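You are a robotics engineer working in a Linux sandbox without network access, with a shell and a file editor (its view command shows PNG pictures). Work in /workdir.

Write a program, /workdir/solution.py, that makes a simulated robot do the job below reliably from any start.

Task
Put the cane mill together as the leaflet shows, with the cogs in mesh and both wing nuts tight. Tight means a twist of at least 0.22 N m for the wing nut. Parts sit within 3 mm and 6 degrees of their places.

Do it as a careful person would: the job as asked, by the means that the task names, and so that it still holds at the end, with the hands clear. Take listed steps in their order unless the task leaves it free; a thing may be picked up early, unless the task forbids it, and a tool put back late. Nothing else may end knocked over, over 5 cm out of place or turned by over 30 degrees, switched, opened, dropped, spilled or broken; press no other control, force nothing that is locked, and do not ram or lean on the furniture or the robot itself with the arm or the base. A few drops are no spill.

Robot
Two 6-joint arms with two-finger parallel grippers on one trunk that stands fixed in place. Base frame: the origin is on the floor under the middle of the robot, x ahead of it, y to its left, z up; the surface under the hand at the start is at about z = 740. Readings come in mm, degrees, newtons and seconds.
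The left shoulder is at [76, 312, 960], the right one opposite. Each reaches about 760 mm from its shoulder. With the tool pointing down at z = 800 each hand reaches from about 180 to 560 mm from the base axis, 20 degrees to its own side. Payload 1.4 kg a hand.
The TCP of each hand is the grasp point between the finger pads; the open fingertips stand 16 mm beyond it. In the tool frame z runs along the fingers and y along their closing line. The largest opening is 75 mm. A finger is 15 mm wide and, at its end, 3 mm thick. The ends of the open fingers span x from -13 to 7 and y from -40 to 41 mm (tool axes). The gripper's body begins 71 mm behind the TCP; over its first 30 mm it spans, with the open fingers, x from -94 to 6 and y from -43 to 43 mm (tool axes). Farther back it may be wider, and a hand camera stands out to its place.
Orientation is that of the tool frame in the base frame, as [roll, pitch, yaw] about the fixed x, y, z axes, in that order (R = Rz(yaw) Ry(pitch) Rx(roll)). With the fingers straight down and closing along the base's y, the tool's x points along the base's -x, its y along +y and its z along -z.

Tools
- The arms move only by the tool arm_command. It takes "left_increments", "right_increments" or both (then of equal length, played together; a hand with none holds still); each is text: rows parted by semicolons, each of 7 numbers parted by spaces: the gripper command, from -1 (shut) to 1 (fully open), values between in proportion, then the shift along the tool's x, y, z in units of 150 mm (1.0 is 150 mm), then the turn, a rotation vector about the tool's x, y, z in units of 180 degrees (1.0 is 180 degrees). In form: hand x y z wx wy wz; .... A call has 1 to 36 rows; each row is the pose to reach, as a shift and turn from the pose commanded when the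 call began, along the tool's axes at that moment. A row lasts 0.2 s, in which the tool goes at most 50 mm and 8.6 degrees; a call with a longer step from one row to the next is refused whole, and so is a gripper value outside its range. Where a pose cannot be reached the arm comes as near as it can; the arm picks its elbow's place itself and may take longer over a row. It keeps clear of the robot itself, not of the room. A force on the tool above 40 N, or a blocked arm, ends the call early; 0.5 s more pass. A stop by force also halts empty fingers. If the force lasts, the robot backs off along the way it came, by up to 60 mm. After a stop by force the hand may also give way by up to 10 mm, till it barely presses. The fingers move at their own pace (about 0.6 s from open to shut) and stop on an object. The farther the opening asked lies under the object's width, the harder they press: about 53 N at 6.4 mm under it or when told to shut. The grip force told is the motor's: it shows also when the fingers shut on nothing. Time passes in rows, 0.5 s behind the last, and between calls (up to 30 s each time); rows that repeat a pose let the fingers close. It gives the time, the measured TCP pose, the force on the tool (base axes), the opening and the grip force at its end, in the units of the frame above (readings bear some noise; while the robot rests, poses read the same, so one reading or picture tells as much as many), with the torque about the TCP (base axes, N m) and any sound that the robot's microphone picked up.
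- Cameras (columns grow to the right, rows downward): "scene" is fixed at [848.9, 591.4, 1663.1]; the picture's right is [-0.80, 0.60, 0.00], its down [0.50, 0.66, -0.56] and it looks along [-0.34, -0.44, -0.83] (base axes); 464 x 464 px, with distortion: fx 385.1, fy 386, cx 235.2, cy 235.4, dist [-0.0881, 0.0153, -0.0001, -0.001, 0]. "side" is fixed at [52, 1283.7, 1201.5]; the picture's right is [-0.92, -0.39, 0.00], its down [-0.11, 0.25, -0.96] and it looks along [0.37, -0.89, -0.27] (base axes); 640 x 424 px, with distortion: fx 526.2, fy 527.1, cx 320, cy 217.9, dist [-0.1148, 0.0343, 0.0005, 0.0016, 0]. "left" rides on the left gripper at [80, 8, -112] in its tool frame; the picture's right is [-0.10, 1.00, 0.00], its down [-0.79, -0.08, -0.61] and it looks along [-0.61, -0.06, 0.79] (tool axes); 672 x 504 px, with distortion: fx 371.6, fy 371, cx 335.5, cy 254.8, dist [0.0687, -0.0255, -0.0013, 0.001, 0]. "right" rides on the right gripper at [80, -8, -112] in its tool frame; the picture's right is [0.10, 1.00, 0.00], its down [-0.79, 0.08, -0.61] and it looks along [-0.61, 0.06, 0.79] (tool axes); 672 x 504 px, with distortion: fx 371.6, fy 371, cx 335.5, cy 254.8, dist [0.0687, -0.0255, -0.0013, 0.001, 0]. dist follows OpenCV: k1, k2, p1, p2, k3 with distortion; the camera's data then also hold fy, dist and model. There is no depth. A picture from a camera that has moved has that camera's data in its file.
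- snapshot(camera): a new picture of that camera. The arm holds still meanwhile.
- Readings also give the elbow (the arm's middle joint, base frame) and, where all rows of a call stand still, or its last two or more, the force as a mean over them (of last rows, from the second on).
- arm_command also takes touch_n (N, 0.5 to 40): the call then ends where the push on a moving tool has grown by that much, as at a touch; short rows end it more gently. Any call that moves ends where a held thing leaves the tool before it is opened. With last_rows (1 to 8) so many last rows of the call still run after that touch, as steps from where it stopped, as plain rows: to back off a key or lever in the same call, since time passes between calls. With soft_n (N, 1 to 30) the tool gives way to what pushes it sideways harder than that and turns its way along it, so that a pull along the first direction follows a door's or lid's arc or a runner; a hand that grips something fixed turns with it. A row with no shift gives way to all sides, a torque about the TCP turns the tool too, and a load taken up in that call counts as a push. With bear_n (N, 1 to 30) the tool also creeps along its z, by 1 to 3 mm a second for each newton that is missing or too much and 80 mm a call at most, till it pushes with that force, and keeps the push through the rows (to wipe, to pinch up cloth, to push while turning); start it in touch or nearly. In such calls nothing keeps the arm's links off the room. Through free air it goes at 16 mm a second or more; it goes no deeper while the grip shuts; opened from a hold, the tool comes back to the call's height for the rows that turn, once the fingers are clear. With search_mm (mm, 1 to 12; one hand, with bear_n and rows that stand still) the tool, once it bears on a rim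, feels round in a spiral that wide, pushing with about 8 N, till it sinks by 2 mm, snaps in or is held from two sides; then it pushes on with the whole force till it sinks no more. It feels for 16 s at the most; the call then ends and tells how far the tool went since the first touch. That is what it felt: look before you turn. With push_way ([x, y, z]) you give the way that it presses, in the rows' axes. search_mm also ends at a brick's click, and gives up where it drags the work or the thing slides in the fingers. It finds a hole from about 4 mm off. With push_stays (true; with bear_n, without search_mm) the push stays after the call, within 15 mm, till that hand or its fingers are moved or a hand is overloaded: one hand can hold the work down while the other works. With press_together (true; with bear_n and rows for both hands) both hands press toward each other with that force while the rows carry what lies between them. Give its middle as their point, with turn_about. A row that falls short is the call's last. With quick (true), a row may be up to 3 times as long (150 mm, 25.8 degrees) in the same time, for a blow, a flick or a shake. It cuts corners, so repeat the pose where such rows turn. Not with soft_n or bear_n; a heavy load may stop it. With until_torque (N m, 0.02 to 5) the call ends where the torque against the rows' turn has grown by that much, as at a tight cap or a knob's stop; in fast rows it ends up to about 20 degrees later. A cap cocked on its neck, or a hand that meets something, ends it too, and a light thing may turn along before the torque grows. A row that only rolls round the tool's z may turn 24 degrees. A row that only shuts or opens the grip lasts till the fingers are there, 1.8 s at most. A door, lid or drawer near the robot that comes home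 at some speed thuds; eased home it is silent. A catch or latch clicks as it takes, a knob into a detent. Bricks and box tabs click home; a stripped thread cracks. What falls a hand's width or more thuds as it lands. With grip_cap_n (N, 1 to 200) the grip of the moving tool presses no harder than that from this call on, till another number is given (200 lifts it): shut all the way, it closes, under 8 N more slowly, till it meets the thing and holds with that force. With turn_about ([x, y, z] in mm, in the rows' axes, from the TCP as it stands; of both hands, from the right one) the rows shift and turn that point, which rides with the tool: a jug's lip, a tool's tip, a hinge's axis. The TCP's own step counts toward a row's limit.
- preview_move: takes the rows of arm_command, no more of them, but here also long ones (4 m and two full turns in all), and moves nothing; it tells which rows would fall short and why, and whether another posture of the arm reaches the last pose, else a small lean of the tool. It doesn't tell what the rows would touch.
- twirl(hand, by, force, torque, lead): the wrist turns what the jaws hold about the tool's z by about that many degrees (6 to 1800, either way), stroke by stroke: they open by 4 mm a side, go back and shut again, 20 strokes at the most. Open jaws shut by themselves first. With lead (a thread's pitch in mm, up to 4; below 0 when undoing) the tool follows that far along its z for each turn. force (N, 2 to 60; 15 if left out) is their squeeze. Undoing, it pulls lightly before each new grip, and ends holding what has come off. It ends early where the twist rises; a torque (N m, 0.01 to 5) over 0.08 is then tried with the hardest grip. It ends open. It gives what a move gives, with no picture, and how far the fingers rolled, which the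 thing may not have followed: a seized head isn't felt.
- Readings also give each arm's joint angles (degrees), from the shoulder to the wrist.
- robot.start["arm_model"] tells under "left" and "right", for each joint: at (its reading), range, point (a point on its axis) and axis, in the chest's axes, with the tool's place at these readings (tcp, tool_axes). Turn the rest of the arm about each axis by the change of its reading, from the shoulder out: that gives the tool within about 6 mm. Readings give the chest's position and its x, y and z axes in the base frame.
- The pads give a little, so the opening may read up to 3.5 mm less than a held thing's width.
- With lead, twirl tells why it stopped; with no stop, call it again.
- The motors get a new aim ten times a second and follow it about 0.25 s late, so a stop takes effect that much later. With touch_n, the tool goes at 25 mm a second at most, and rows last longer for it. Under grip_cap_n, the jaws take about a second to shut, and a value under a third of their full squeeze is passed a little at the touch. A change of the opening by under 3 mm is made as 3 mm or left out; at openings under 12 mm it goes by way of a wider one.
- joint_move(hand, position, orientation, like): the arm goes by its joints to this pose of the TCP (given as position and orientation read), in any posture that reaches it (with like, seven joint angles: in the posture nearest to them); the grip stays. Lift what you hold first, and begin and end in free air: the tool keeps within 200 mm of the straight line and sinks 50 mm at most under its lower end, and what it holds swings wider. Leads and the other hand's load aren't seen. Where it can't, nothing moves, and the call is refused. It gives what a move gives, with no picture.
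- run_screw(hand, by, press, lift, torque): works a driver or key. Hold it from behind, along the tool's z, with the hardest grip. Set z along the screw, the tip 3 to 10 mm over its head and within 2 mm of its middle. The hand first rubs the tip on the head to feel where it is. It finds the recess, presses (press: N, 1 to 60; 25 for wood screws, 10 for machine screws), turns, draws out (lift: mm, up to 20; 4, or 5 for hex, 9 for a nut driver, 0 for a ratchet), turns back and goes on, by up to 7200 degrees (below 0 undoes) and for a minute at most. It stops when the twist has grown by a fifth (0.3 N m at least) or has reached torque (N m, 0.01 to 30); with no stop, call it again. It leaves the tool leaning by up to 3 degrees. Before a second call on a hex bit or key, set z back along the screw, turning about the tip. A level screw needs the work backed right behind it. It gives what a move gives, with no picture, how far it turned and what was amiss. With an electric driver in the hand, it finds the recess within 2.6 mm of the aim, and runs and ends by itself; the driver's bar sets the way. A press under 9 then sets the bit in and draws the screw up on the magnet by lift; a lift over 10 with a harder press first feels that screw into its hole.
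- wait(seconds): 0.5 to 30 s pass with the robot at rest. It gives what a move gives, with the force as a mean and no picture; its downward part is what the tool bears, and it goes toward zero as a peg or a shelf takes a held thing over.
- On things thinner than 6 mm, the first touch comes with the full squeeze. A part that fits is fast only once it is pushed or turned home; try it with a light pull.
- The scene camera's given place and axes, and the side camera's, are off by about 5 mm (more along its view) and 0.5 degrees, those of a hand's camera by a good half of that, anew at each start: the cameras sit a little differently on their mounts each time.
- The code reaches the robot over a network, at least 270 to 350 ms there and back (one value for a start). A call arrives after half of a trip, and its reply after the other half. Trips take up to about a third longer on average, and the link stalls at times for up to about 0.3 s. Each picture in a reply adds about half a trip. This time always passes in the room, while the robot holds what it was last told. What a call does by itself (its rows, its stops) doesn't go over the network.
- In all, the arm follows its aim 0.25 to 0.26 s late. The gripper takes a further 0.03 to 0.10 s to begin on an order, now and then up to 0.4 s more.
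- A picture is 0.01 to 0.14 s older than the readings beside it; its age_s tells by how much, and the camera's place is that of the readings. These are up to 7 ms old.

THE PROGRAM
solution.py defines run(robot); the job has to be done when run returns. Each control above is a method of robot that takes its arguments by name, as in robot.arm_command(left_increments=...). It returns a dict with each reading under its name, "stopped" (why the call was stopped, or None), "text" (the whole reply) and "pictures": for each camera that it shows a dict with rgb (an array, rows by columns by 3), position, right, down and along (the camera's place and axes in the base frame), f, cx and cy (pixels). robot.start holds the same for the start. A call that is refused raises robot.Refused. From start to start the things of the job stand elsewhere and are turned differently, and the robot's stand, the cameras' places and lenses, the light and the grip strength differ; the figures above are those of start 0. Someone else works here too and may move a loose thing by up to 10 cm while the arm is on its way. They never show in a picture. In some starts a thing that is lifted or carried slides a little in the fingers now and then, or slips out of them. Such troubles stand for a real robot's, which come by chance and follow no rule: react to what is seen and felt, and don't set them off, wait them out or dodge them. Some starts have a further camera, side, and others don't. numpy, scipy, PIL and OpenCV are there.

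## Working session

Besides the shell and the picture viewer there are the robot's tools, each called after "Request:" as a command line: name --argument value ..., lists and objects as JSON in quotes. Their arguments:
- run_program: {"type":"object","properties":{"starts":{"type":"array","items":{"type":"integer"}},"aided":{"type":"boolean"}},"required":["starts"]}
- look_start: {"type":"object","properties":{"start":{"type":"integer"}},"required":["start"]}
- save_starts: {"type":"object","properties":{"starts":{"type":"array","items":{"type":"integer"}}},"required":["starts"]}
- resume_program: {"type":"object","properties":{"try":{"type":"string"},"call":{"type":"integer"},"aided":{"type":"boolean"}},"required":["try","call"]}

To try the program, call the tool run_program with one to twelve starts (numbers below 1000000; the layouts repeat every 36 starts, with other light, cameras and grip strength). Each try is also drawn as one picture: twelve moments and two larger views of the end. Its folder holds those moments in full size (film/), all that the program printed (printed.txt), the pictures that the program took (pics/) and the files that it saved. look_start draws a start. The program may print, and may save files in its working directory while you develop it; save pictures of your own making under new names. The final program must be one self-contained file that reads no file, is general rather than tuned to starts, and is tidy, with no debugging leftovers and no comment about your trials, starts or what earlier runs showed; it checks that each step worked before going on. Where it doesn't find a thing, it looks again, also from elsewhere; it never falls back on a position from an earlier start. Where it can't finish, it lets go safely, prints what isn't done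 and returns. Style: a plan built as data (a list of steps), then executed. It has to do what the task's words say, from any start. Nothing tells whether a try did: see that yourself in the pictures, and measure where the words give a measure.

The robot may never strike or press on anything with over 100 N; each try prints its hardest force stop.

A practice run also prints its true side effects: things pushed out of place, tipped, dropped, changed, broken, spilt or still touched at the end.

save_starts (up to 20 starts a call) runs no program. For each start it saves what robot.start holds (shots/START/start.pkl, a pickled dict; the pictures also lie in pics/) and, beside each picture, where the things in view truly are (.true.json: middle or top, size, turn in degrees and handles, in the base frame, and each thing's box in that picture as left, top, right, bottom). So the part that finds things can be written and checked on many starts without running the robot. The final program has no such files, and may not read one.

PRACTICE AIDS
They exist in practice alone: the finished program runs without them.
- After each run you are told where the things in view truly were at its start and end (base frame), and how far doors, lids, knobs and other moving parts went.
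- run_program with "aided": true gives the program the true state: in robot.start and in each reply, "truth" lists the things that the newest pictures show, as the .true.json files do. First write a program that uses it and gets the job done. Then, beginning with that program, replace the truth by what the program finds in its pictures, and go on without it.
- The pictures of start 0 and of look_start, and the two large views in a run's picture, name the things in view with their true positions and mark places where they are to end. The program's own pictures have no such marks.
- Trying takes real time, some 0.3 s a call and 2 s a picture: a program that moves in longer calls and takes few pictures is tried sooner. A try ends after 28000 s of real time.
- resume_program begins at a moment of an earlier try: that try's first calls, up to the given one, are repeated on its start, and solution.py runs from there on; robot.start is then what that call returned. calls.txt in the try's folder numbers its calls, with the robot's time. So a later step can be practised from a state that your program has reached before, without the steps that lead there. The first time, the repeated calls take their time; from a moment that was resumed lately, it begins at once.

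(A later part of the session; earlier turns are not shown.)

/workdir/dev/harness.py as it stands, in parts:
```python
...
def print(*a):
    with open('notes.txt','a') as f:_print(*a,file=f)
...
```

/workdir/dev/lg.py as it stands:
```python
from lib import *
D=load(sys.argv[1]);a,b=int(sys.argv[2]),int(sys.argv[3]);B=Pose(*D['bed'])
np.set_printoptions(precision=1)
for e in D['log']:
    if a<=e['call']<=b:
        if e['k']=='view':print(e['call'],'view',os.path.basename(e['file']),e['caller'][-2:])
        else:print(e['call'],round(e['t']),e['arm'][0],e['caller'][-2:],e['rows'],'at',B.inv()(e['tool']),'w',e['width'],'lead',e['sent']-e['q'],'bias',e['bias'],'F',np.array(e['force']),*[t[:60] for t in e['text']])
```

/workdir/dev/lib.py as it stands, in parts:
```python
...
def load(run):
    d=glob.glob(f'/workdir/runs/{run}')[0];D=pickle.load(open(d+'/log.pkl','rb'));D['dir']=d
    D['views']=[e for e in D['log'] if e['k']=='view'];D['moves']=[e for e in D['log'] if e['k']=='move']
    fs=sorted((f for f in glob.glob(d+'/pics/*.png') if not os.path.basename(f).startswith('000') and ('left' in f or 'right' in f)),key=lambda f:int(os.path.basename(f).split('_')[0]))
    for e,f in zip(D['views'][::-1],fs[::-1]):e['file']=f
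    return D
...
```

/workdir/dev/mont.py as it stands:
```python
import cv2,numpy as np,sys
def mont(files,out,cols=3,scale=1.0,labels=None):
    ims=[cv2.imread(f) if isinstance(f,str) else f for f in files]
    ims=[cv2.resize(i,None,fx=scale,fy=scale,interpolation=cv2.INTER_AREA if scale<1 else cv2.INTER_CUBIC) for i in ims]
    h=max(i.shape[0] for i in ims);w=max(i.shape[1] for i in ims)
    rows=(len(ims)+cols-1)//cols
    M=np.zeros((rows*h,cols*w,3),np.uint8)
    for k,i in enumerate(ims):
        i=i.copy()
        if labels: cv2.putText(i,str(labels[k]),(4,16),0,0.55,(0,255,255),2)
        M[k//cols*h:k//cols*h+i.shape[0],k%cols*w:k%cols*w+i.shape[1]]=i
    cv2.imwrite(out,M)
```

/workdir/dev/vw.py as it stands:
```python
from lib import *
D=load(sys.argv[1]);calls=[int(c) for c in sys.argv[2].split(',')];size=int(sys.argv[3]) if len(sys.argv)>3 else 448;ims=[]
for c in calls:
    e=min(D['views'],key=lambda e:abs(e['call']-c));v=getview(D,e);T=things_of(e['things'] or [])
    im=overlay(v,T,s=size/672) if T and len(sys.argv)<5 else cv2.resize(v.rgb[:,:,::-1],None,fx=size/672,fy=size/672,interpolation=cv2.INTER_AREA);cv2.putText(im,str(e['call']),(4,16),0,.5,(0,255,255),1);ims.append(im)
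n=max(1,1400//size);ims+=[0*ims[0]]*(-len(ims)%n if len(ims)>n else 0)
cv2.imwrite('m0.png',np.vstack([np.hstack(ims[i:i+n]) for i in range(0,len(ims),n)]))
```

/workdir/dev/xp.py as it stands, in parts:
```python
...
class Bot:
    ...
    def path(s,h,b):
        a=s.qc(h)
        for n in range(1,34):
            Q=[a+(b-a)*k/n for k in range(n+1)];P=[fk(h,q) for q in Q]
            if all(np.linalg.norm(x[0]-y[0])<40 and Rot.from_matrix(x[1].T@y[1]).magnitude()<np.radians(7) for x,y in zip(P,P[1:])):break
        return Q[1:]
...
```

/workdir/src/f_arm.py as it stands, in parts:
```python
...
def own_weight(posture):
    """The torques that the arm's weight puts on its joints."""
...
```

```bash
cd /workdir; grep -v " stroke " runs/027_start59/notes.txt | cut -c1-230
```

```text
beam
    313 720 plan True right 18.5 [ 0.1  7.7 -6.4] 15.0 0.0 11.0
    316 731 far 0.6
    318 734 near 0.5
    324 747 took 44.0 [ 0.9 -0.5 -7.2] [-0.7 -0.   1.3]
    328 758 staged [ 0.1  1.4 79.2] [ 0.2 -0.3  0.2] F [-5.6 -1.2 -6.1]
    332 764 looked [-0.1  2.  37.1] [ 0.1 -0.2 -0. ] F [ 5.   2.1 -4. ]
    333 768 aimed 0.2 0.0 [-0.3  0.6 36.2] [-0.3 -0.3 -0.1] F [-1.  -0.5 -4.6]
    334 770 sunk [-0.9 -0.2 33.9] [-0.5 -0.4  0. ] F [-1.2 -0.4 -3.3]
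    335 772 pressed [ 1.5 -1.6 16.8] [-1.9 -1.5 -0.2] F [ 0.   2.6 -2.6]
    336 773 home [ 1.1 -1.1  8.4] [ 0.5  0.4 -0.2] F [ 0.7  1.2 -3.7]
    338 773 stuck [1.8 1.7 9.5] [ 0.7  0.1 -0.5] F [ 0.7  1.2 -3.7]
    340 778 home [ 1.7  1.1 -2.4] [-0.3 -0.3 -0.2] F [1.1 0.2 4. ]
    344 782 left [ 0.1 -0.7  0.3 -0.1  0.4 -0.7] 0.5 0.1 0.1 0.0 0.4 0.1
right wing nut
    344 782 plan True right 10.2 [ 1.5  4.  -9.1] 0.0 0.0 10.0
    348 795 far 0.5
    350 798 near 0.4
    356 811 took 15.7 [ 0.4  0.6 -1.3] [0.5 0.  0.3]
    360 821 staged [ 3.2 -1.2 28.8] [-0.  -0.2 -1.7] F [-4.2 -2.3 -1.2]
    363 825 looked [ 0.4  1.1 17.2] [-0.1  0.1  0.2] F [ 0.2 -1.   1.2]
    365 832 aimed 0.4 0.0 [-0.3  1.6 18.1] [-0.1  0.6  0.3] F [ 1.1  0.  -0.3]
    366 834 sunk [0.7 0.4 6.8] [-1.4  0.1  0.2] F [-3.1 -2.1  0.8]
    367 836 pressed [ 1.7 -0.5 -0.7] [-2.1 -0.5  0.2] F [-0.5  0.2  5.9]
    368 841 twisted [ 0.1 -3.  -0.5] [-0.8  1.3 -0. ] F [-3.5 -1.9  4. ]
    372 845 left [-0.5  0.1 -0.6  0.2 -0.  -0.4] 0.6 0.2 0.1 0.1 0.5 0.3
right wing nut tight
    372 845 pitch 21 -39.1
      stopped stopped in row 3 (right hand): the held thing left the tool; the commanded pose is now the []
      stopped stopped in row 3 (right hand): the held thing left the tool; the commanded pose is now the []
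      stopped stopped in row 20 (right hand): the torque grew by the amount asked; the commanded pose is []
    474 1111 twist 30.0 6.6 14.8 [0.  0.8 2. ] [ -1. -12.  25.] [-0.4 -1.3 -0.2]
    475 1113 twist 45.0 6.4 14.8 [0.  1.1 2.6] [-2. -5. 29.] [-1.9 -1.8 -0.4]
    476 1115 twist 60.0 6.1 14.8 [-0.1  1.3  3.2] [-16.  10.  34.] [1.6 1.2 0.9]
    477 1117 twist 75.0 5.7 14.8 [-0.1  1.5  3.6] [-13.  11.  41.] [0.4 0.4 2.2]
    478 1119 twist 90.0 5.2 14.8 [-0.1  1.7  3.9] [-12.  11.  57.] [ 0.  -0.9  0.7]
    480 1120 after 0.4 [-0.1  0.3 -0.1]
left wing nut
    481 1123 plan False right 7.7 [  0.   0. -10.] 0.0 0.0 10.0
    483 1131 far 0.5
    485 1133 near 0.3
    492 1148 took 15.7 [-0.6 -0.4 -1.5] [ 0.1  0.  -0.2]
    496 1167 down [ 0.8 -2.6  0.8] [-0.1 -0.1 -0.2] F [-2.5 -2.3  2.9]
    499 1171 rests 0.5 [-3.4 -0.6  0.9  0.   0.   0.1]
    499 1171 plan True left 7.6 [ 3.1  1.4 -9.4] 0.0 0.0 10.0
    502 1183 far 0.5
    504 1186 near 0.5
    509 1197 took 15.7 [ 0.7  0.3 -1.1] [ 1.1 -0.   0.1]
    513 1208 staged [ 1.2  0.4 29.8] [-0.7 -0.1 -1.1] F [-4.9  1.6 -1.8]
    516 1212 looked [-1.5 -1.3  9. ] [-1.   0.4 -0.1] F [ 2.7 -1.1  0.5]
    519 1221 aimed 1.0 0.0 [0.  1.5 7.4] [-0.4 -0.  -0.2] F [-0.3 -0.1 -0.7]
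    520 1223 sunk [0.4 1.1 5.6] [-0.6  0.1 -0.1] F [-1.4  0.9  0.1]
    521 1224 pressed [-1.6  1.2 -1.2] [-1.1  0.5 -0.1] F [-0.3  0.8  4.7]
    522 1229 twisted [ 0.9  2.3 -1.5] [ 0.5  1.1 -0. ] F [-2.8  0.9  3.6]
    526 1233 left [ 1.6  0.  -0.4  0.1  0.4  1.4] 0.6 0.1 0.0 0.1 0.6 0.3
left wing nut tight
    526 1233 pitch 17 -83.5
      stopped stopped in row 12 (left hand): the held thing left the tool; the commanded pose is now the []
      stopped stopped in row 9 (left hand): the torque grew by the amount asked; the commanded pose is n []
    640 1496 twist 30.0 -30.6 14.7 [0.3 0.9 3.2] [12. -1.  2.] [ 1.9 -1.   1.9]
    641 1498 twist 45.0 -30.8 14.7 [0.3 1.1 3.8] [-6.  3. 14.] [ 2.  -1.1  2.1]
    642 1500 twist 60.0 -31.2 14.7 [0.2 1.3 4.3] [ 6.  2. 25.] [ 1.7 -0.8  0.7]
    643 1502 twist 75.0 -31.8 14.7 [0.1 1.5 4.6] [ 5.  1. 32.] [0.  0.2 0.7]
    644 1504 twist 90.0 -32.2 14.7 [0.1 1.7 5.1] [ 1.  4. 31.] [ 0.  -0.2  1.3]
    645 1506 twist 105.0 -33.0 14.7 [0.  1.8 5.1] [-6.  9. 33.] [-0.2  0.7  1.1]
      stopped stopped in row 6 (left hand): the torque grew by the amount asked; the commanded pose is n []
    658 1536 twist 30.0 -60.7 14.8 [0.6 0.7 3.3] [19. 15. 30.] [ 3.8 -1.2  3.4]
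    659 1538 twist 45.0 -60.8 14.8 [0.6 0.9 4.1] [  7. -10.  44.] [ 1.4 -1.7  1.5]
    660 1540 twist 60.0 -61.0 14.8 [0.7 1.1 4.8] [ 3.  8. 44.] [ 1.4 -1.5  2.6]
    661 1542 twist 75.0 -61.3 14.8 [0.6 1.2 5.3] [13.  4. 57.] [ 0.3 -0.9  0.6]
    663 1543 after 0.3 [ 0.2 -0.1  2.8]
right upper bush
    664 1546 plan True left 7.6 [ 4.7 -1.8 -8.7] 0.0 0.0 17.0
    666 1555 far 0.5
    668 1558 near 0.5
    675 1574 took 26.7 [ 0.2  0.4 -2. ] [-3.4 -1.1 -0.4]
    679 1587 staged [-3.6  4.5 32.5] [-0.3  0.5  0. ] F [-4.4  3.4 -2.5]
    682 1591 looked [-3.5  1.9 19. ] [-1.4  0.3  1.6] F [ 3.2 -2.5  0.7] [-0.3  0.4  1.4 -0.2  0.2  2.7] [ 0.2 -0.4  0.2 -0.  -0.  -0.3]
    685 1601 aimed 1.8 4.0 [ 0.5  3.  27.1] [-1.7 -1.3  1.7] F [-3.5  2.9 -1.6]
    686 1603 sunk [ 1.   4.3 16.6] [-2.4 -0.7  2. ] F [-3.2  2.6  0.7]
    687 1605 pressed [ 0.5  4.1 15.2] [-2.6 -0.5  2. ] F [-1.9  2.1  7.4]
    691 1609 looked [-2.   2.5 19.8] [-0.1  0.5  1.5] F [ 3.1 -2.7  0.2] [-0.3  0.3  1.4 -0.3  0.3  2.8] [ 0.2 -0.3  0.4 -0.  -0.   0. ]
    694 1619 aimed 2.0 4.0 [ 1.4  4.  31.2] [-0.4 -0.9  1.7] F [-2.   0.6 -0.8]
    695 1621 sunk [ 1.2  5.  16.2] [-1.4  0.1  2. ] F [-3.4  3.3  0.5]
    696 1623 pressed [ 1.   4.8 14.8] [-1.7  0.3  2. ] F [-0.3 -0.6  7.8]
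    700 1627 looked [-0.9  0.2 19.9] [-0.1  0.3  0.6] F [ 4.5 -3.1 -0.2] [-0.4  0.1  1.5 -0.3  0.3  2.1] [ 0.2 -0.2  0.5 -0.  -0.   0.2]
    700 1627 aimed 0.1 4.0 [-0.9  0.2 19.9] [-0.1  0.3  0.6] F [ 4.5 -3.1 -0.2]
    701 1631 sunk [-2.7  0.4  9.8] [-0.9  0.8  0.9] F [-4.2  3.2  0.4]
    702 1632 pressed [-3.4  0.3  8.7] [-1.3  1.1  1. ] F [-2.2  1.8  5. ]
    703 1634 home [-2.  -0.7  9.7] [-0.3  0.3  0.6] F [ 2.3 -1.   5.6]
    705 1634 stuck [-1.4 -0.  10.9] [-0.4  0.8  0.4] F [ 2.3 -1.   5.6]
    707 1638 home [-0.8 -0.4  2.5] [-0.3  0.5  0.2] F [ 1.1 -1.2  6.8]
    711 1642 left [ 0.3  0.4  0.4  0.4 -0.7 -0. ] 0.4 0.2 0.2 0.1 0.3 0.2
middle upper bush
    711 1642 plan True left 7.6 [ 5.5 -3.3 -7.7] 0.0 0.0 17.0
    714 1653 far 0.5
    716 1656 near 0.2
middle upper bush: the bush has been moved
    721 1668 examined bush 0.4 [695.7 299.7 733.7] 0.2 0.4 1.0 0.4 1.0 0.4 0.0 0.3 72.0 0.2 72.0
    721 1668 plan True left 8.2 [ 6.1 -3.6 -7.1] 0.0 0.0 17.0
    723 1677 far 0.4
    725 1680 near 0.3
      stopped stopped in row 3 (left hand): the held thing left the tool; the commanded pose is now the  []
middle upper bush: the bush was missed by the fingers
    736 1706 examined bush 0.0 [700.4 424.5 763.6] 90.3 0.0 72.0 -0.0 68.0 -0.0 90.0 -0.0 62.0 -0.0 90.0
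    738 1715 sought [690.5 428.9 740. ] 0.4 737.3 463.1 740.1 0.0 0.5 727.6 457.8 753.2 90.0 0.4 756.2 461.8 749.2 72.0
    742 1722 examined bush 0.5 [749.4 468.8 744.3] 63.7 0.5 72.0 0.5 65.0 0.5 72.0 0.5 72.0 0.4 90.0
middle upper bush: no hand can carry the bush to its place
middle upper bush: no hand can carry the bush to its place
middle upper bush: no hand can carry the bush to its place
middle upper bush: no hand can carry the bush to its place
Traceback (most recent call last):
  File "<string>", line 7, in steps
  File "/workdir/src/y_plan.py", line 38, in carry_out
    cell.built[step.name] = step.work(cell, step)
                            ~~~~~~~~~^^^^^^^^^^^^
  File "/workdir/src/l_relay.py", line 79, in fit_part
    hold, direct = plan_carry(cell, step, strays or things[:3])
                   ~~~~~~~~~~^^^^^^^^^^^^^^^^^^^^^^^^^^^^^^^^^^
  File "/workdir/src/l_relay.py", line 38, in plan_carry
    raise Trouble(f"no hand can carry the {step.kind} to its place")
<run_path>.Trouble: no hand can carry the bush to its place

left upper bush
left upper bush: no hand can carry the bush to its place
left upper bush: no hand can carry the bush to its place
left upper bush: no hand can carry the bush to its place
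left upper bush: no hand can carry the bush to its place
left upper bush: no hand can carry the bush to its place
left upper bush: no hand can carry the bush to its place
Traceback (most recent call last):
  File "<string>", line 7, in steps
  File "/workdir/src/y_plan.py", line 38, in carry_out
    cell.built[step.name] = step.work(cell, step)
                            ~~~~~~~~~^^^^^^^^^^^^
  File "/workdir/src/l_relay.py", line 79, in fit_part
    hold, direct = plan_carry(cell, step, strays or things[:3])
                   ~~~~~~~~~~^^^^^^^^^^^^^^^^^^^^^^^^^^^^^^^^^^
  File "/workdir/src/l_relay.py", line 38, in plan_carry
    raise Trouble(f"no hand can carry the {step.kind} to its place")
<run_path>.Trouble: no hand can carry the bush to its place

crank
    742 1722 plan False right 7.4 [  0.   0. -10.] 0.0 0.0 22.5
    744 1758 far 0.4
    746 1761 near 0.5
    754 1779 took 25.8 [ 1.4 -0.1 -2.7] [-0.   5.1  1. ]
    758 1793 down [-3.  -3.2 -3.1] [-0.5 -0.   1.7] F [-0.1 -0.2  2.9]
    761 1797 rests 0.5 [-4.3  5.6  0.6 -0.5 -0.3  1.8]
    761 1797 plan True left 9.4 [ 5.7 -0.1 -8.2] 0.0 0.0 22.5
    764 1810 far 0.6
    766 1813 near 0.6
    773 1829 took 25.6 [-1.5 -0.3 -3.1] [ 0.  -0.6  0.2]
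    777 1841 staged [ 1.  -0.9 35.9] [ 2.2 -0.3 -0.7] F [-2.6  1.6 -2. ]
    780 1844 looked [-0.6 -4.9 23.1] [-3.7  0.8  1.6] F [-2.7  1.7 -1.5] [-0.4 -0.2  1.  -0.5  0.3 -1.4]
    783 1854 aimed 1.0 0.0 [-0.1 -0.  25.2] [-2.3  1.6  0.2] F [ 1.  -0.8 -1.3]
    784 1856 sunk [-0.2 -1.  11.4] [-3.7  2.5  0.1] F [-1.7 -0.1 -0.2]
    785 1858 pressed [-0.6 -1.2  6.9] [-4.1  2.6  0.1] F [ 0.2 -0.3  3.1]
    786 1860 home [0.5 0.8 3.8] [ 0.3 -0.2  0.1] F [ 2.1 -2.4  4.2]
    787 1861 home [1.7 0.6 1.6] [ 0.1 -0.2 -0.2] F [-1.4  0.1  8.5]
    791 1865 left [ 0.7  0.2  2.4  1.5 -0.5  0.6] 0.4 0.3 0.1 0.1 0.3 0.2
crank square
    795 1878 square 0.6 0.4
grip
    795 1878 plan True right 4.5 [ 4.4  2.4 -8.7] 0.0 0.0 26.0
    797 1886 far 0.3
    799 1889 near 0.2
grip: the grip was missed by the fingers
    811 1917 examined grip 0.2 [ 537.9 -423.9  749.8] 88.1 0.2 87.0 0.2 88.0 0.2 88.0 0.2 88.0 0.2 88.0
    813 1925 sought [ 560.4 -421.4  740. ] 0.4 551.7 -381.5 751.5 88.0
    817 1933 examined grip 0.2 [ 535.6 -424.5  750.6] 88.0 0.2 92.0 0.2 88.0 0.2 110.0 0.2 88.0 0.2 88.0
    819 1940 sought [ 560.4 -421.4  740. ]
    821 1944 sought [ 640. -430.  740.]
    823 1950 sought [ 380. -430.  740.] 0.4 534.9 -400.4 740.0 0.0
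    827 1959 examined grip 0.3 [ 528.6 -419.6  761.9] 105.7 0.2 71.0 0.2 88.0 0.2 88.0 0.2 88.0 0.2 88.0
    829 1966 sought [ 640. -150.  740.]
    831 1971 sought [ 380. -150.  740.] 0.4 850.6 480.3 751.2 88.0
    834 1982 sought [640. 150. 740.]
    836 1987 sought [380. 150. 740.]
    838 1993 sought [640. 430. 740.]
    840 1998 sought [380. 430. 740.] 0.4 871.1 526.4 751.6 88.0
grip: the grip is nowhere to be seen
    844 2007 examined grip 0.3 [ 538.2 -424.2  748.7] 88.1 0.2 88.0 0.2 95.0 0.2 88.0 0.2 70.0 0.2 88.0
    846 2014 sought [ 560.4 -421.4  740. ] 0.5 536.5 -424.5 750.5 88.0
    850 2022 examined grip 0.2 [ 537.6 -423.5  751.2] 88.0 0.2 88.0 0.2 88.0 0.2 88.0 0.2 88.0 0.2 90.0
    852 2029 sought [ 560.4 -421.4  740. ]
    854 2033 sought [ 640. -430.  740.]
    856 2039 sought [ 380. -430.  740.]
    858 2044 sought [ 640. -150.  740.] 0.4 767.4 681.6 752.5 88.0
    861 2054 sought [ 380. -150.  740.]
    864 2066 sought [640. 150. 740.]
    866 2071 sought [380. 150. 740.] 0.4 239.7 -44.1 751.2 88.0
    871 2085 examined grip 0.2 [234.  -93.6 751.9] 83.7 0.2 88.0 0.2 88.0 0.2 82.0 0.2 88.0 0.1 88.0
    874 2096 sought [640. 430. 740.]
    876 2101 sought [380. 430. 740.]
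grip: the grip is nowhere to be seen
    880 2110 examined grip 0.2 [ 550.3 -381.2  748.6] 88.0 0.2 88.0 0.2 88.0 0.2 87.0 0.2 73.0 0.2 88.0
    882 2115 sought [ 560.4 -421.4  740. ] 0.6 540.3 -421.3 750.2 88.0
    886 2124 examined grip 0.3 [ 538.9 -423.5  751.3] 88.0 0.2 99.0 0.2 81.0 0.2 88.0 0.2 105.0 0.2 66.0
    888 2130 sought [ 560.4 -421.4  740. ]
    890 2135 sought [ 640. -430.  740.]
    892 2140 sought [ 380. -430.  740.]
    894 2146 sought [ 640. -150.  740.] 0.4 837.1 504.2 752.2 88.0
    897 2155 sought [ 380. -150.  740.] 0.4 697.9 688.5 752.4 88.0
    902 2168 examined grip 0.1 [655.  717.5 747.7] 88.0 0.0 68.0 0.0 88.0 0.0 88.0 -0.0 88.0 -0.0 64.0
    904 2176 sought [640. 150. 740.]
    906 2182 sought [380. 150. 740.] 0.6 887.7 711.1 751.2 88.0
    908 2188 sought [640. 430. 740.]
    910 2193 sought [380. 430. 740.]
grip: the grip is nowhere to be seen
    914 2203 examined grip 0.2 [ 537.2 -423.2  752.2] 88.0 0.2 74.0 0.2 88.0 0.2 78.0 0.2 88.0 0.2 88.0
    916 2208 sought [ 560.4 -421.4  740. ] 0.5 536.5 -427.9 750.4 88.0
    920 2217 examined grip 0.3 [ 538.5 -423.6  752.1] 88.0 0.3 88.0 0.2 95.0 0.2 87.0 0.2 88.0 0.2 88.0
    922 2224 sought [ 560.4 -421.4  740. ]
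    924 2228 sought [ 640. -430.  740.]
    926 2232 sought [ 380. -430.  740.]
    928 2238 sought [ 640. -150.  740.]
    930 2244 sought [ 380. -150.  740.] 0.5 195.9 -156.5 751.4 88.0
      stopped it fell short []
    937 2262 sought [640. 150. 740.]
    939 2268 sought [380. 150. 740.]
    941 2274 sought [640. 430. 740.] 0.4 878.2 528.6 751.8 88.0
    943 2280 sought [380. 430. 740.]
grip: the grip is nowhere to be seen
    947 2290 examined grip 0.3 [ 537.3 -424.1  752.8] 88.0 0.2 88.0 0.2 88.0 0.2 88.0 0.2 86.0 0.2 86.0
    949 2295 sought [ 560.4 -421.4  740. ] 0.6 540.5 -420.6 750.2 88.0
    953 2304 examined grip 0.3 [ 537.5 -423.9  747.8] 88.0 0.3 88.0 0.2 88.0 0.2 71.0 0.2 88.0 0.2 88.0
    955 2309 sought [ 560.4 -421.4  740. ]
    957 2315 sought [ 640. -430.  740.]
    959 2320 sought [ 380. -430.  740.]
    961 2327 sought [ 640. -150.  740.]
    963 2332 sought [ 380. -150.  740.]
    966 2343 sought [640. 150. 740.]
    968 2348 sought [380. 150. 740.]
    970 2354 sought [640. 430. 740.]
    972 2360 sought [380. 430. 740.]
grip: the grip is nowhere to be seen
Traceback (most recent call last):
  File "<string>", line 7, in steps
  File "/workdir/src/y_plan.py", line 37, in carry_out
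    find_missing(cell)
    ~~~~~~~~~~~~^^^^^^
  File "/workdir/src/i_survey.py", line 191, in find_missing
    raise Trouble(f"the {cell.missing[0].kind} is nowhere to be seen")
<run_path>.Trouble: the grip is nowhere to be seen

TROUBLE the grip is nowhere to be seen 972
real 2895 cpu 242 MB 362
```

View /workdir/runs/027_start59/film.png

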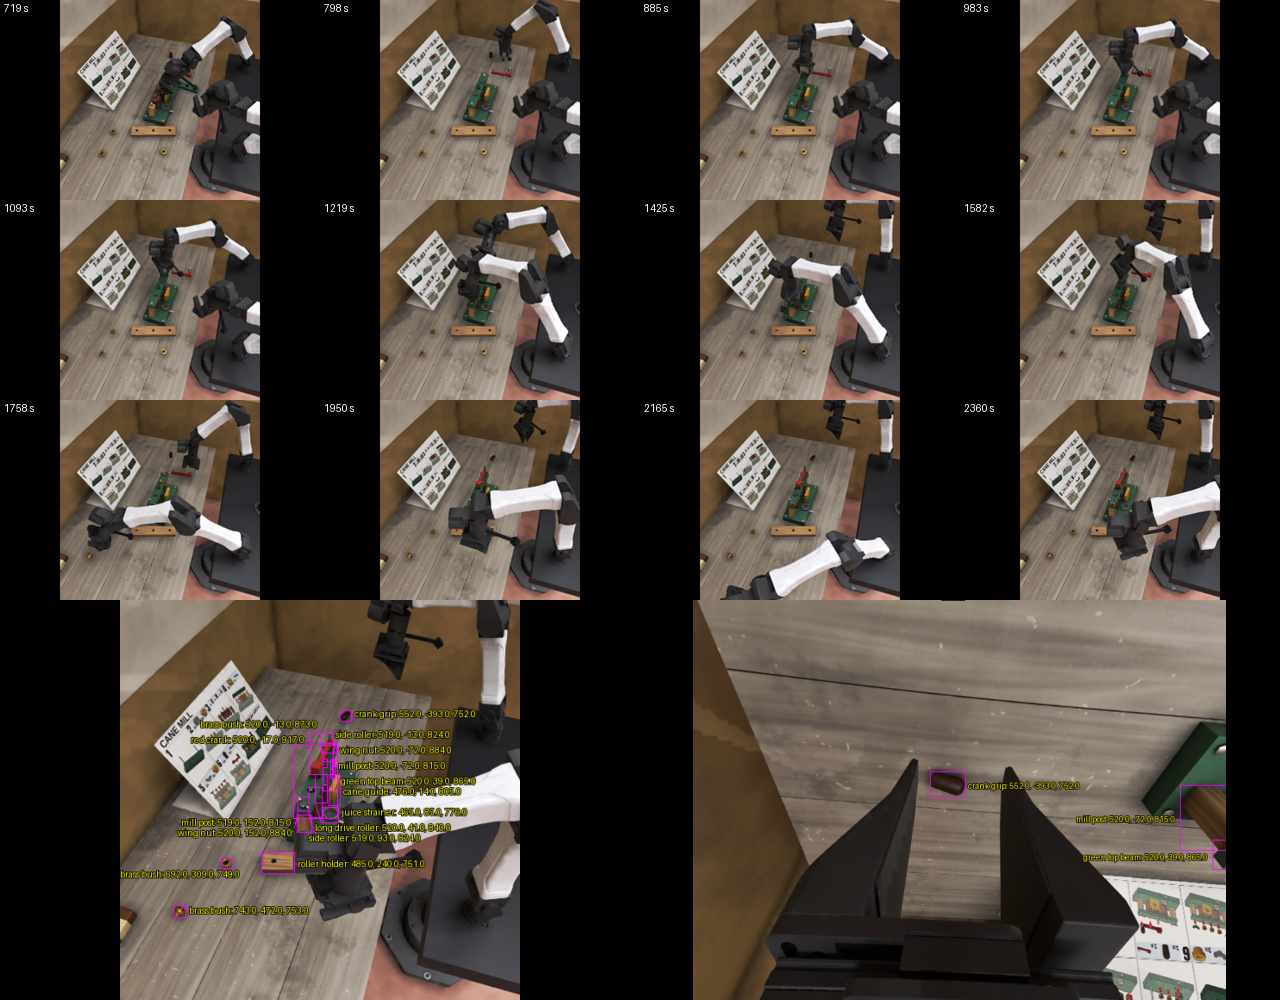

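```bash
cd /workdir/dev; python3 lg.py 027_start59 711 735 | cut -c1-220; python3 vw.py 027_start59 714,716,720,721,723,725,797,799,810,811,816,817 460
```

```text
711 view 771_right.png ['look', 'picture']
712 1647 l ['slide', 'follow'] 4 at [ 48.4  -2.3 153.6] w 46.6 lead [-0.2  0.8 -0.2  0.4  0.9  0.6] bias [ 0.1  0.  -0.3 -0.2  0.3  0.3] F [-3.7  3.2 -2.4]
713 1653 l ['travel', 'follow'] 24 at [-279.7  160.2   53.9] w 55.6 lead [-0.3  3.2 -2.3  0.7  1.7  0.7] bias [ 0.1  0.  -0.3 -0.2  0.3  0.3] F [-0.3 -0.1  0.9]
714 view 774_left.png ['seize', 'picture']
715 1656 l ['slide', 'follow'] 7 at [-275.2  158.7   16.6] w 43.5 lead [-0.7  3.  -1.9  0.5  1.6 -0.1] bias [-0.1  0.2 -0.5 -0.   0.3  0.2] F [ 0.5 -0.1  1. ]
716 view 776_left.png ['seize', 'picture']
717 1661 r ['travel', 'follow'] 18 at [ 434.9 -134.2  190.9] w 74.8 lead [-0.5 -1.3  0.7  0.7  1.6  2. ] bias [ 0.1 -0.6  0.2 -0.2  0.3  0.3] F [-1.9  0.9 -1.5]
718 1664 l ['travel', 'follow'] 10 at [-286.  139.   49.] w 43.5 lead [-0.2 -0.1 -2.7  2.4  1.7  0.9] bias [-0.1  0.3 -0.6  0.1  0.3  0.2] F [ 3.1  0.2 -0.7]
719 view 779_left.png ['look', 'picture']
720 1668 l ['travel', 'follow'] 15 at [-261.3  139.8   44. ] w 43.5 lead [-0.7  3.1 -3.6  1.5  0.2  0.1] bias [-0.1  0.4 -0.6  0.2  0.3  0.2] F [-5.6  0.6  0.1]
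721 view 782_left.png ['look', 'picture']
722 1677 l ['travel', 'follow'] 9 at [-406.1  152.7   45.9] w 55.6 lead [-0.5 -0.2 -2.3  0.5  1.7  0.8] bias [-0.2  0.5 -0.6  0.3  0.3  0.3] F [ 4.8  1.4 -0.5]
723 view 784_left.png ['seize', 'picture']
724 1680 l ['slide', 'follow'] 6 at [-400.8  151.8   12.7] w 43.5 lead [-0.8  3.4 -2.7  0.9  1.5 -0.2] bias [-0.2  0.6 -0.6  0.3  0.3  0.3] F [0.1 0.2 0.9]
725 view 786_left.png ['seize', 'picture']
726 1683 l ['slide', 'follow'] 6 at [-398.1  150.   -10.3] w 43.5 lead [-0.8  3.4 -4.1  0.3  1.4 -0.2] bias [-0.2  0.6 -0.6  0.3  0.3  0.3] F [-4.2 -0.9  1.2]
727 1686 l ['close_on', 'aim'] 9 at [-399.2  153.2  -11.7] w 43.5 lead [-0.5  0.8 -2.7  1.2  1.2  0.2] bias [-0.2  0.6 -0.6  0.3  0.3  0.3] F [3.2 0.8 0.3]
728 1688 l ['close_on', 'aim'] 9 at [-397.7  154.9  -15.1] w 43.5 lead [-0.3  0.7 -2.6  1.1  1.1  0.2] bias [-0.2  0.6 -0.6  0.3  0.3  0.3] F [ 2.5  1.  -0.8]
729 1691 l ['close_on', 'aim'] 9 at [-396.3  153.4  -20.1] w 43.5 lead [-0.3  0.6 -2.4  1.2  1.1  0.2] bias [-0.2  0.6 -0.6  0.3  0.3  0.3] F [ 4.   1.3 -1.6]
730 1692 l ['seize', 'grip'] 3 at [-396.5  153.2  -20.2] w 0.0 lead [0. 0. 0. 0. 0. 0.] bias [-0.2  0.6 -0.6  0.3  0.3  0.3] F [ 2.3  0.6 -0.5] stopped in row 3 (left hand): the held thing left the tool; 
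731 1694 l ['seize', 'slacken'] 3 at [-393.9  153.7  -20.9] w 44.5 lead [ 0.   0.5 -0.6  0.4  0.2  0.3] bias [-0.2  0.6 -0.6  0.3  0.3  0.3] F [-2.7 -0.9  0.4]
732 1697 l ['slide', 'follow'] 11 at [-394.4  161.2   40.1] w 44.5 lead [-0.3 -1.9 -1.2  1.  -0.8 -0.3] bias [-0.2  0.6 -0.6  0.3  0.3  0.3] F [-1.  -0.4 -1.5]
733 1700 l ['travel', 'follow'] 12 at [-418.4  115.4   49.3] w 44.5 lead [ 0.2  1.6 -1.4  1.1  0.9  0.6] bias [-0.2  0.6 -0.6  0.3  0.3  0.3] F [-2.8 -1.4  0. ]
734 view 795_left.png ['look', 'picture']
735 1706 l ['travel', 'follow'] 22 at [-361.1  151.8   35.4] w 44.5 lead [-0.3  1.4 -0.5  0.3 -1.  -0.4] bias [-0.2  0.5 -0.6  0.3  0.2  0.2] F [-4.8  0.3  0.6]
```

View /workdir/dev/m0.png

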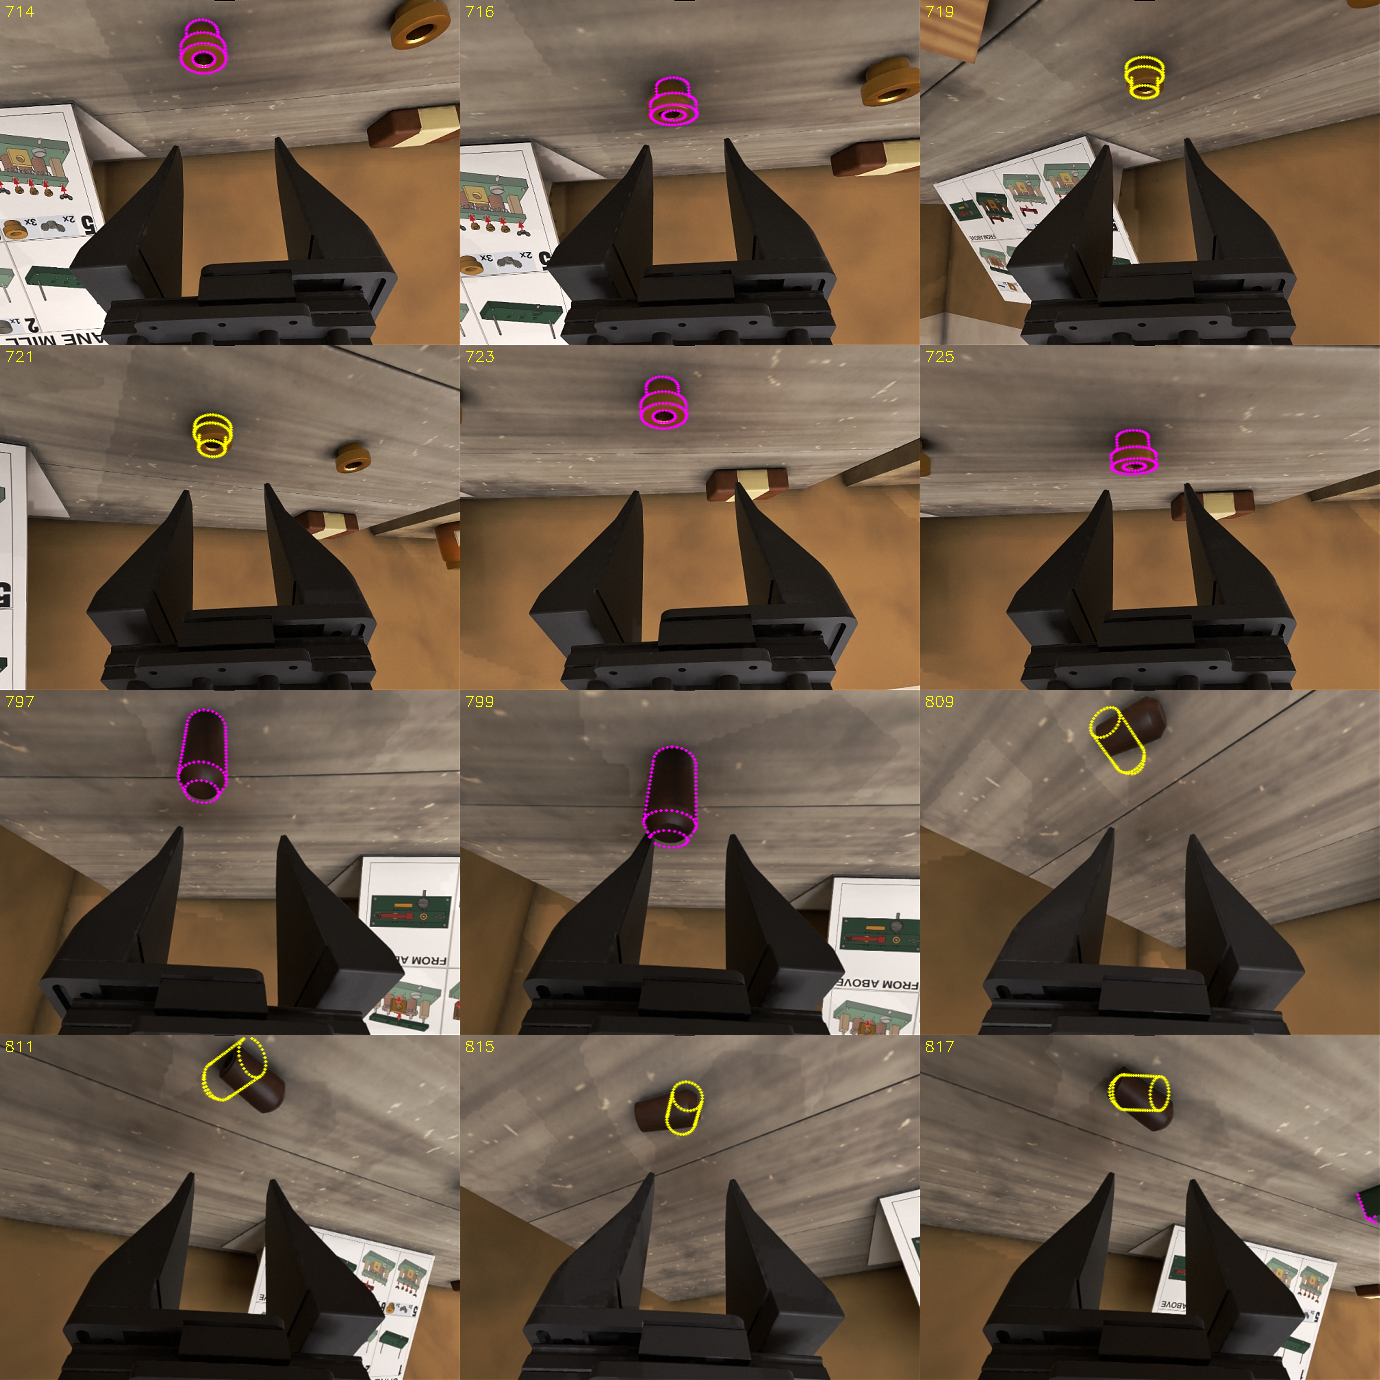

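```bash
cd /workdir/dev; cat > /tmp/p1.py <<'E'
import sys;sys.path.insert(0,'/workdir/dev')
from lib import *
D=load(sys.argv[1]);a,b=int(sys.argv[2]),int(sys.argv[3])
np.set_printoptions(precision=1)
for e in D['moves']:
    if a<=e['call']<=b:print(e['call'],e['arm'][0],e['caller'][-2:],'q',e['q'],'sent',e['sent'],'tool',e['tool'],'own',own_weight(e['q'])[1:4],e['text'])
E
python3 /tmp/p1.py 027_start59 712 732 | cut -c1-260; python3 /tmp/p1.py 027_start59 796 808 | cut -c1-260; python3 lg.py 027_start59 796 808 | cut -c1-220; python3 -c "
from lib import *
D=load('027_start59');print(D['arms'],D['bed'])"
```

```text
712 l ['slide', 'follow'] q [-35.2  51.2  44.8  56.6  -8.2 -14.9] sent [-35.3  51.9  44.6  57.   -7.2 -14.3] tool [515.  -14.2 927.6] own [11.8  5.6  0.6] []
713 l ['travel', 'follow'] q [ 2.5 60.9 53.2 25.8  2.   2.9] sent [ 2.2 64.1 50.9 26.5  3.7  3.5] tool [681.5 311.8 827.9] own [12.8  5.9  0.9] []
715 l ['slide', 'follow'] q [ 2.2 63.5 57.  19.6  2.1  2.1] sent [ 1.5 66.5 55.1 20.1  3.7  2. ] tool [679.9 307.4 790.6] own [12.8  5.8  0.9] []
717 r ['travel', 'follow'] q [-15.4  18.3  85.4  69.9  -2.3 -16.8] sent [-16.   17.   86.1  70.6  -0.7 -14.8] tool [ 378.5 -399.2  964.9] own [7.7 5.2 0.1] []
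718 l ['travel', 'follow'] q [ 7.3 58.9 57.7 27.9 23.6 30.4] sent [ 7.1 58.8 55.  30.3 25.2 31.3] tool [660.3 318.4 823. ] own [12.5  5.7  0.8] []
720 l ['travel', 'follow'] q [ -1.9  64.9  44.7  39.6 -13.7 -21.3] sent [ -2.6  68.   41.1  41.1 -13.5 -21.2] tool [660.9 293.7 818. ] own [12.9  5.7  0.7] []
722 l ['travel', 'follow'] q [14.4 60.7 57.7 17.6  3.4  4. ] sent [13.9 60.5 55.4 18.1  5.1  4.7] tool [675.5 438.4 819.9] own [12.8  5.9  1. ] []
724 l ['slide', 'follow'] q [14.  62.9 61.5 11.2  3.5  3.6] sent [13.1 66.3 58.9 12.1  5.   3.4] tool [674.5 433.  786.7] own [12.8  5.7  1. ] []
726 l ['slide', 'follow'] q [13.8 65.7 60.7 10.5  3.4  3.6] sent [13.  69.1 56.6 10.8  4.8  3.3] tool [672.7 430.4 763.7] own [12.9  5.6  1. ] []
727 l ['close_on', 'aim'] q [14.  65.5 62.8  6.5  4.2  3.6] sent [13.6 66.3 60.2  7.8  5.4  3.8] tool [675.9 431.4 762.3] own [12.8  5.6  1. ] []
728 l ['close_on', 'aim'] q [14.2 65.4 64.9  3.1  5.4  3.7] sent [13.8 66.1 62.3  4.2  6.6  3.9] tool [677.6 429.9 758.9] own [12.8  5.6  1.1] []
729 l ['close_on', 'aim'] q [14.3 65.3 66.8  0.6  6.2  3.7] sent [13.9 66.  64.3  1.7  7.3  4. ] tool [676.1 428.5 753.9] own [12.7  5.5  1.1] []
730 l ['seize', 'grip'] q [14.3 65.4 66.7  0.7  6.2  3.7] sent [14.3 65.4 66.7  0.7  6.2  3.7] tool [675.9 428.7 753.8] own [12.7  5.5  1.1] ['stopped in row 3 (left hand): the held thing left the tool; the commanded pose is now the measured one']
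731 l ['seize', 'slacken'] q [14.1 65.4 66.7  0.6  6.3  3.6] sent [14.1 66.  66.1  1.   6.5  3.9] tool [676.4 426.1 753.1] own [12.7  5.5  1.1] []
732 l ['slide', 'follow'] q [13.3 62.7 55.3 17.7  3.8  3.6] sent [13.  60.8 54.2 18.8  3.   3.3] tool [683.9 426.5 814.1] own [12.9  5.9  1. ] []
796 r ['travel', 'follow'] q [-11.8  44.4  81.6  22.4  -3.8  -2.8] sent [-13.4  43.9  84.6  21.   -2.7  -3. ] tool [ 568.9 -404.7  819.5] own [11.   5.4  0.7] []
798 r ['slide', 'follow'] q [-12.2  46.7  85.3  14.7  -3.3  -3.2] sent [-13.8  46.5  88.4  14.3  -1.   -3.3] tool [ 570.3 -410.8  790.3] own [11.   5.2  0.8] []
800 r ['slide', 'follow'] q [-12.3  48.7  86.2  13.3  -3.1  -2.8] sent [-13.9  48.3  89.3  12.1  -1.   -1.9] tool [ 564.2 -410.4  770.4] own [11.   5.1  0.8] []
801 r ['close_on', 'aim'] q [-11.4  48.7  84.9  14.7  -1.8  -2.9] sent [-12.5  48.1  86.6  14.3   0.2  -2.5] tool [ 567.9 -406.6  775.4] own [11.1  5.1  0.8] []
802 r ['close_on', 'aim'] q [-10.4  48.6  83.6  16.1  -0.1  -2.8] sent [-11.6  48.1  85.3  15.7   1.8  -2.6] tool [ 570.8 -403.1  780.2] own [11.1  5.2  0.7] []
803 r ['close_on', 'aim'] q [-9.5 48.6 82.4 17.5  1.8 -2.7] sent [-10.6  48.   84.   17.    3.7  -2.5] tool [ 572.9 -401.   784.4] own [11.2  5.2  0.7] []
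804 r ['close_on', 'sink'] q [-8.4 51.8 81.1 17.5  1.1 -2.8] sent [-9.7 51.8 82.8 17.6  2.2 -2.4] tool [ 573.1 -389.1  763.8] own [11.3  5.1  0.7] []
805 r ['seize', 'grip'] q [-8.4 51.8 81.3 17.4  1.  -2.8] sent [-9.7 51.8 82.8 17.6  2.2 -2.4] tool [ 572.9 -388.7  763.2] own [11.3  5.1  0.7] []
806 r ['seize', 'slacken'] q [-7.4 51.7 80.3 17.4  0.4 -2.8] sent [-8.6 51.1 81.6 17.5  1.3 -2.5] tool [ 580.7 -378.4  768.5] own [11.4  5.2  0.7] []
807 r ['slide', 'follow'] q [-12.4  42.8  83.4  21.7  -3.9  -3.2] sent [-14.   39.4  86.3  22.2  -2.8  -3.3] tool [ 564.2 -409.2  824.3] own [10.8  5.4  0.8] []
808 r ['travel', 'follow'] q [-10.7  56.7  47.8  60.2   7.   32.8] sent [-11.7  55.9  50.5  60.4   9.3  34.4] tool [ 563.5 -399.7  853.4] own [12.   5.4  0.4] []
796 1886 r ['travel', 'follow'] 22 at [438.1  56.4  45.5] w 52.6 lead [-1.6 -0.5  3.  -1.4  1.2 -0.2] bias [-0.2 -0.4 -0.   0.3  0.3  0.3] F [0.4 0.1 1.1]
797 view 860_right.png ['seize', 'picture']
798 1889 r ['slide', 'follow'] 6 at [444.2  57.8  16.3] w 40.7 lead [-1.6 -0.1  3.1 -0.4  2.3 -0.1] bias [-0.2 -0.6  0.1  0.2  0.3  0.3] F [0.3 0.1 1.6]
799 view 862_right.png ['seize', 'picture']
800 1891 r ['slide', 'follow'] 6 at [443.9  51.7  -3.6] w 40.7 lead [-1.6 -0.4  3.1 -1.3  2.1  0.9] bias [-0.2 -0.6  0.2  0.3  0.3  0.3] F [0.6 0.3 1.1]
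801 1894 r ['close_on', 'aim'] 9 at [440.   55.4   1.4] w 40.7 lead [-1.2 -0.5  1.7 -0.4  1.9  0.3] bias [-0.2 -0.6  0.4  0.2  0.3  0.3] F [-3.6  1.   0.6]
802 1897 r ['close_on', 'aim'] 9 at [436.5  58.3   6.2] w 40.7 lead [-1.2 -0.5  1.6 -0.4  1.9  0.2] bias [-0.2 -0.6  0.4  0.2  0.3  0.3] F [-2.3 -0.3 -0.2]
803 1900 r ['close_on', 'aim'] 9 at [434.5  60.3  10.4] w 40.7 lead [-1.1 -0.6  1.6 -0.5  1.9  0.2] bias [-0.2 -0.6  0.4  0.2  0.3  0.3] F [-3.6  0.8  0.3]
804 1902 r ['close_on', 'sink'] 9 at [422.6  60.4 -10.2] w 40.7 lead [-1.3  0.1  1.7  0.1  1.1  0.4] bias [-0.2 -0.6  0.4  0.2  0.3  0.3] F [-2.6  0.   0.2]
805 1904 r ['seize', 'grip'] 3 at [422.2  60.2 -10.8] w 0.0 lead [-1.3  0.1  1.6  0.3  1.1  0.4] bias [-0.2 -0.7  0.4  0.2  0.3  0.3] F [-2.5  0.4  0.8]
806 1906 r ['seize', 'slacken'] 3 at [411.7  67.8  -5.5] w 40.7 lead [-1.3 -0.6  1.4  0.1  0.9  0.3] bias [-0.2 -0.7  0.4  0.2  0.3  0.3] F [-2.9  0.   0.1]
807 1909 r ['slide', 'follow'] 12 at [442.8  51.7  50.3] w 40.7 lead [-1.6 -3.4  2.9  0.5  1.1 -0.1] bias [-0.2 -0.7  0.4  0.2  0.3  0.3] F [ 2.8 -0.7 -1. ]
808 1912 r ['travel', 'follow'] 12 at [433.2  50.9  79.4] w 40.7 lead [-1.  -0.9  2.7  0.2  2.3  1.6] bias [-0.2 -0.7  0.4  0.2  0.3  0.3] F [-3.5  0.2 -0. ]
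{'left': {'errors': array([-1.49, -1.4 ,  0.34, -1.34, -2.32, -2.18, -0.  ,  0.1 ,  0.1 ,  0.28,  0.25, -0.  , -0.22, -0.56, -0.45, -1.47, -0.26,  1.24,  0.  , -0.09, -0.02])}, 'right': {'errors': array([-0.75, -0.47, -0.29,  1.69,  0.24, -0.62,  0.  ,  0.05,  0.1 ,  0.29,  0.28, -0.  ,  0.22,  0.56, -0.8 , -1.24, -0.17,  1.68,  0.  ,  0.07, -0.  ])}} (array([517.88,  34.11, 774.  ]), array([[-0.01,  1.  ,  0.  ],
       [-1.  , -0.01,  0.  ],
       [ 0.  ,  0.  ,  1.  ]]))
```

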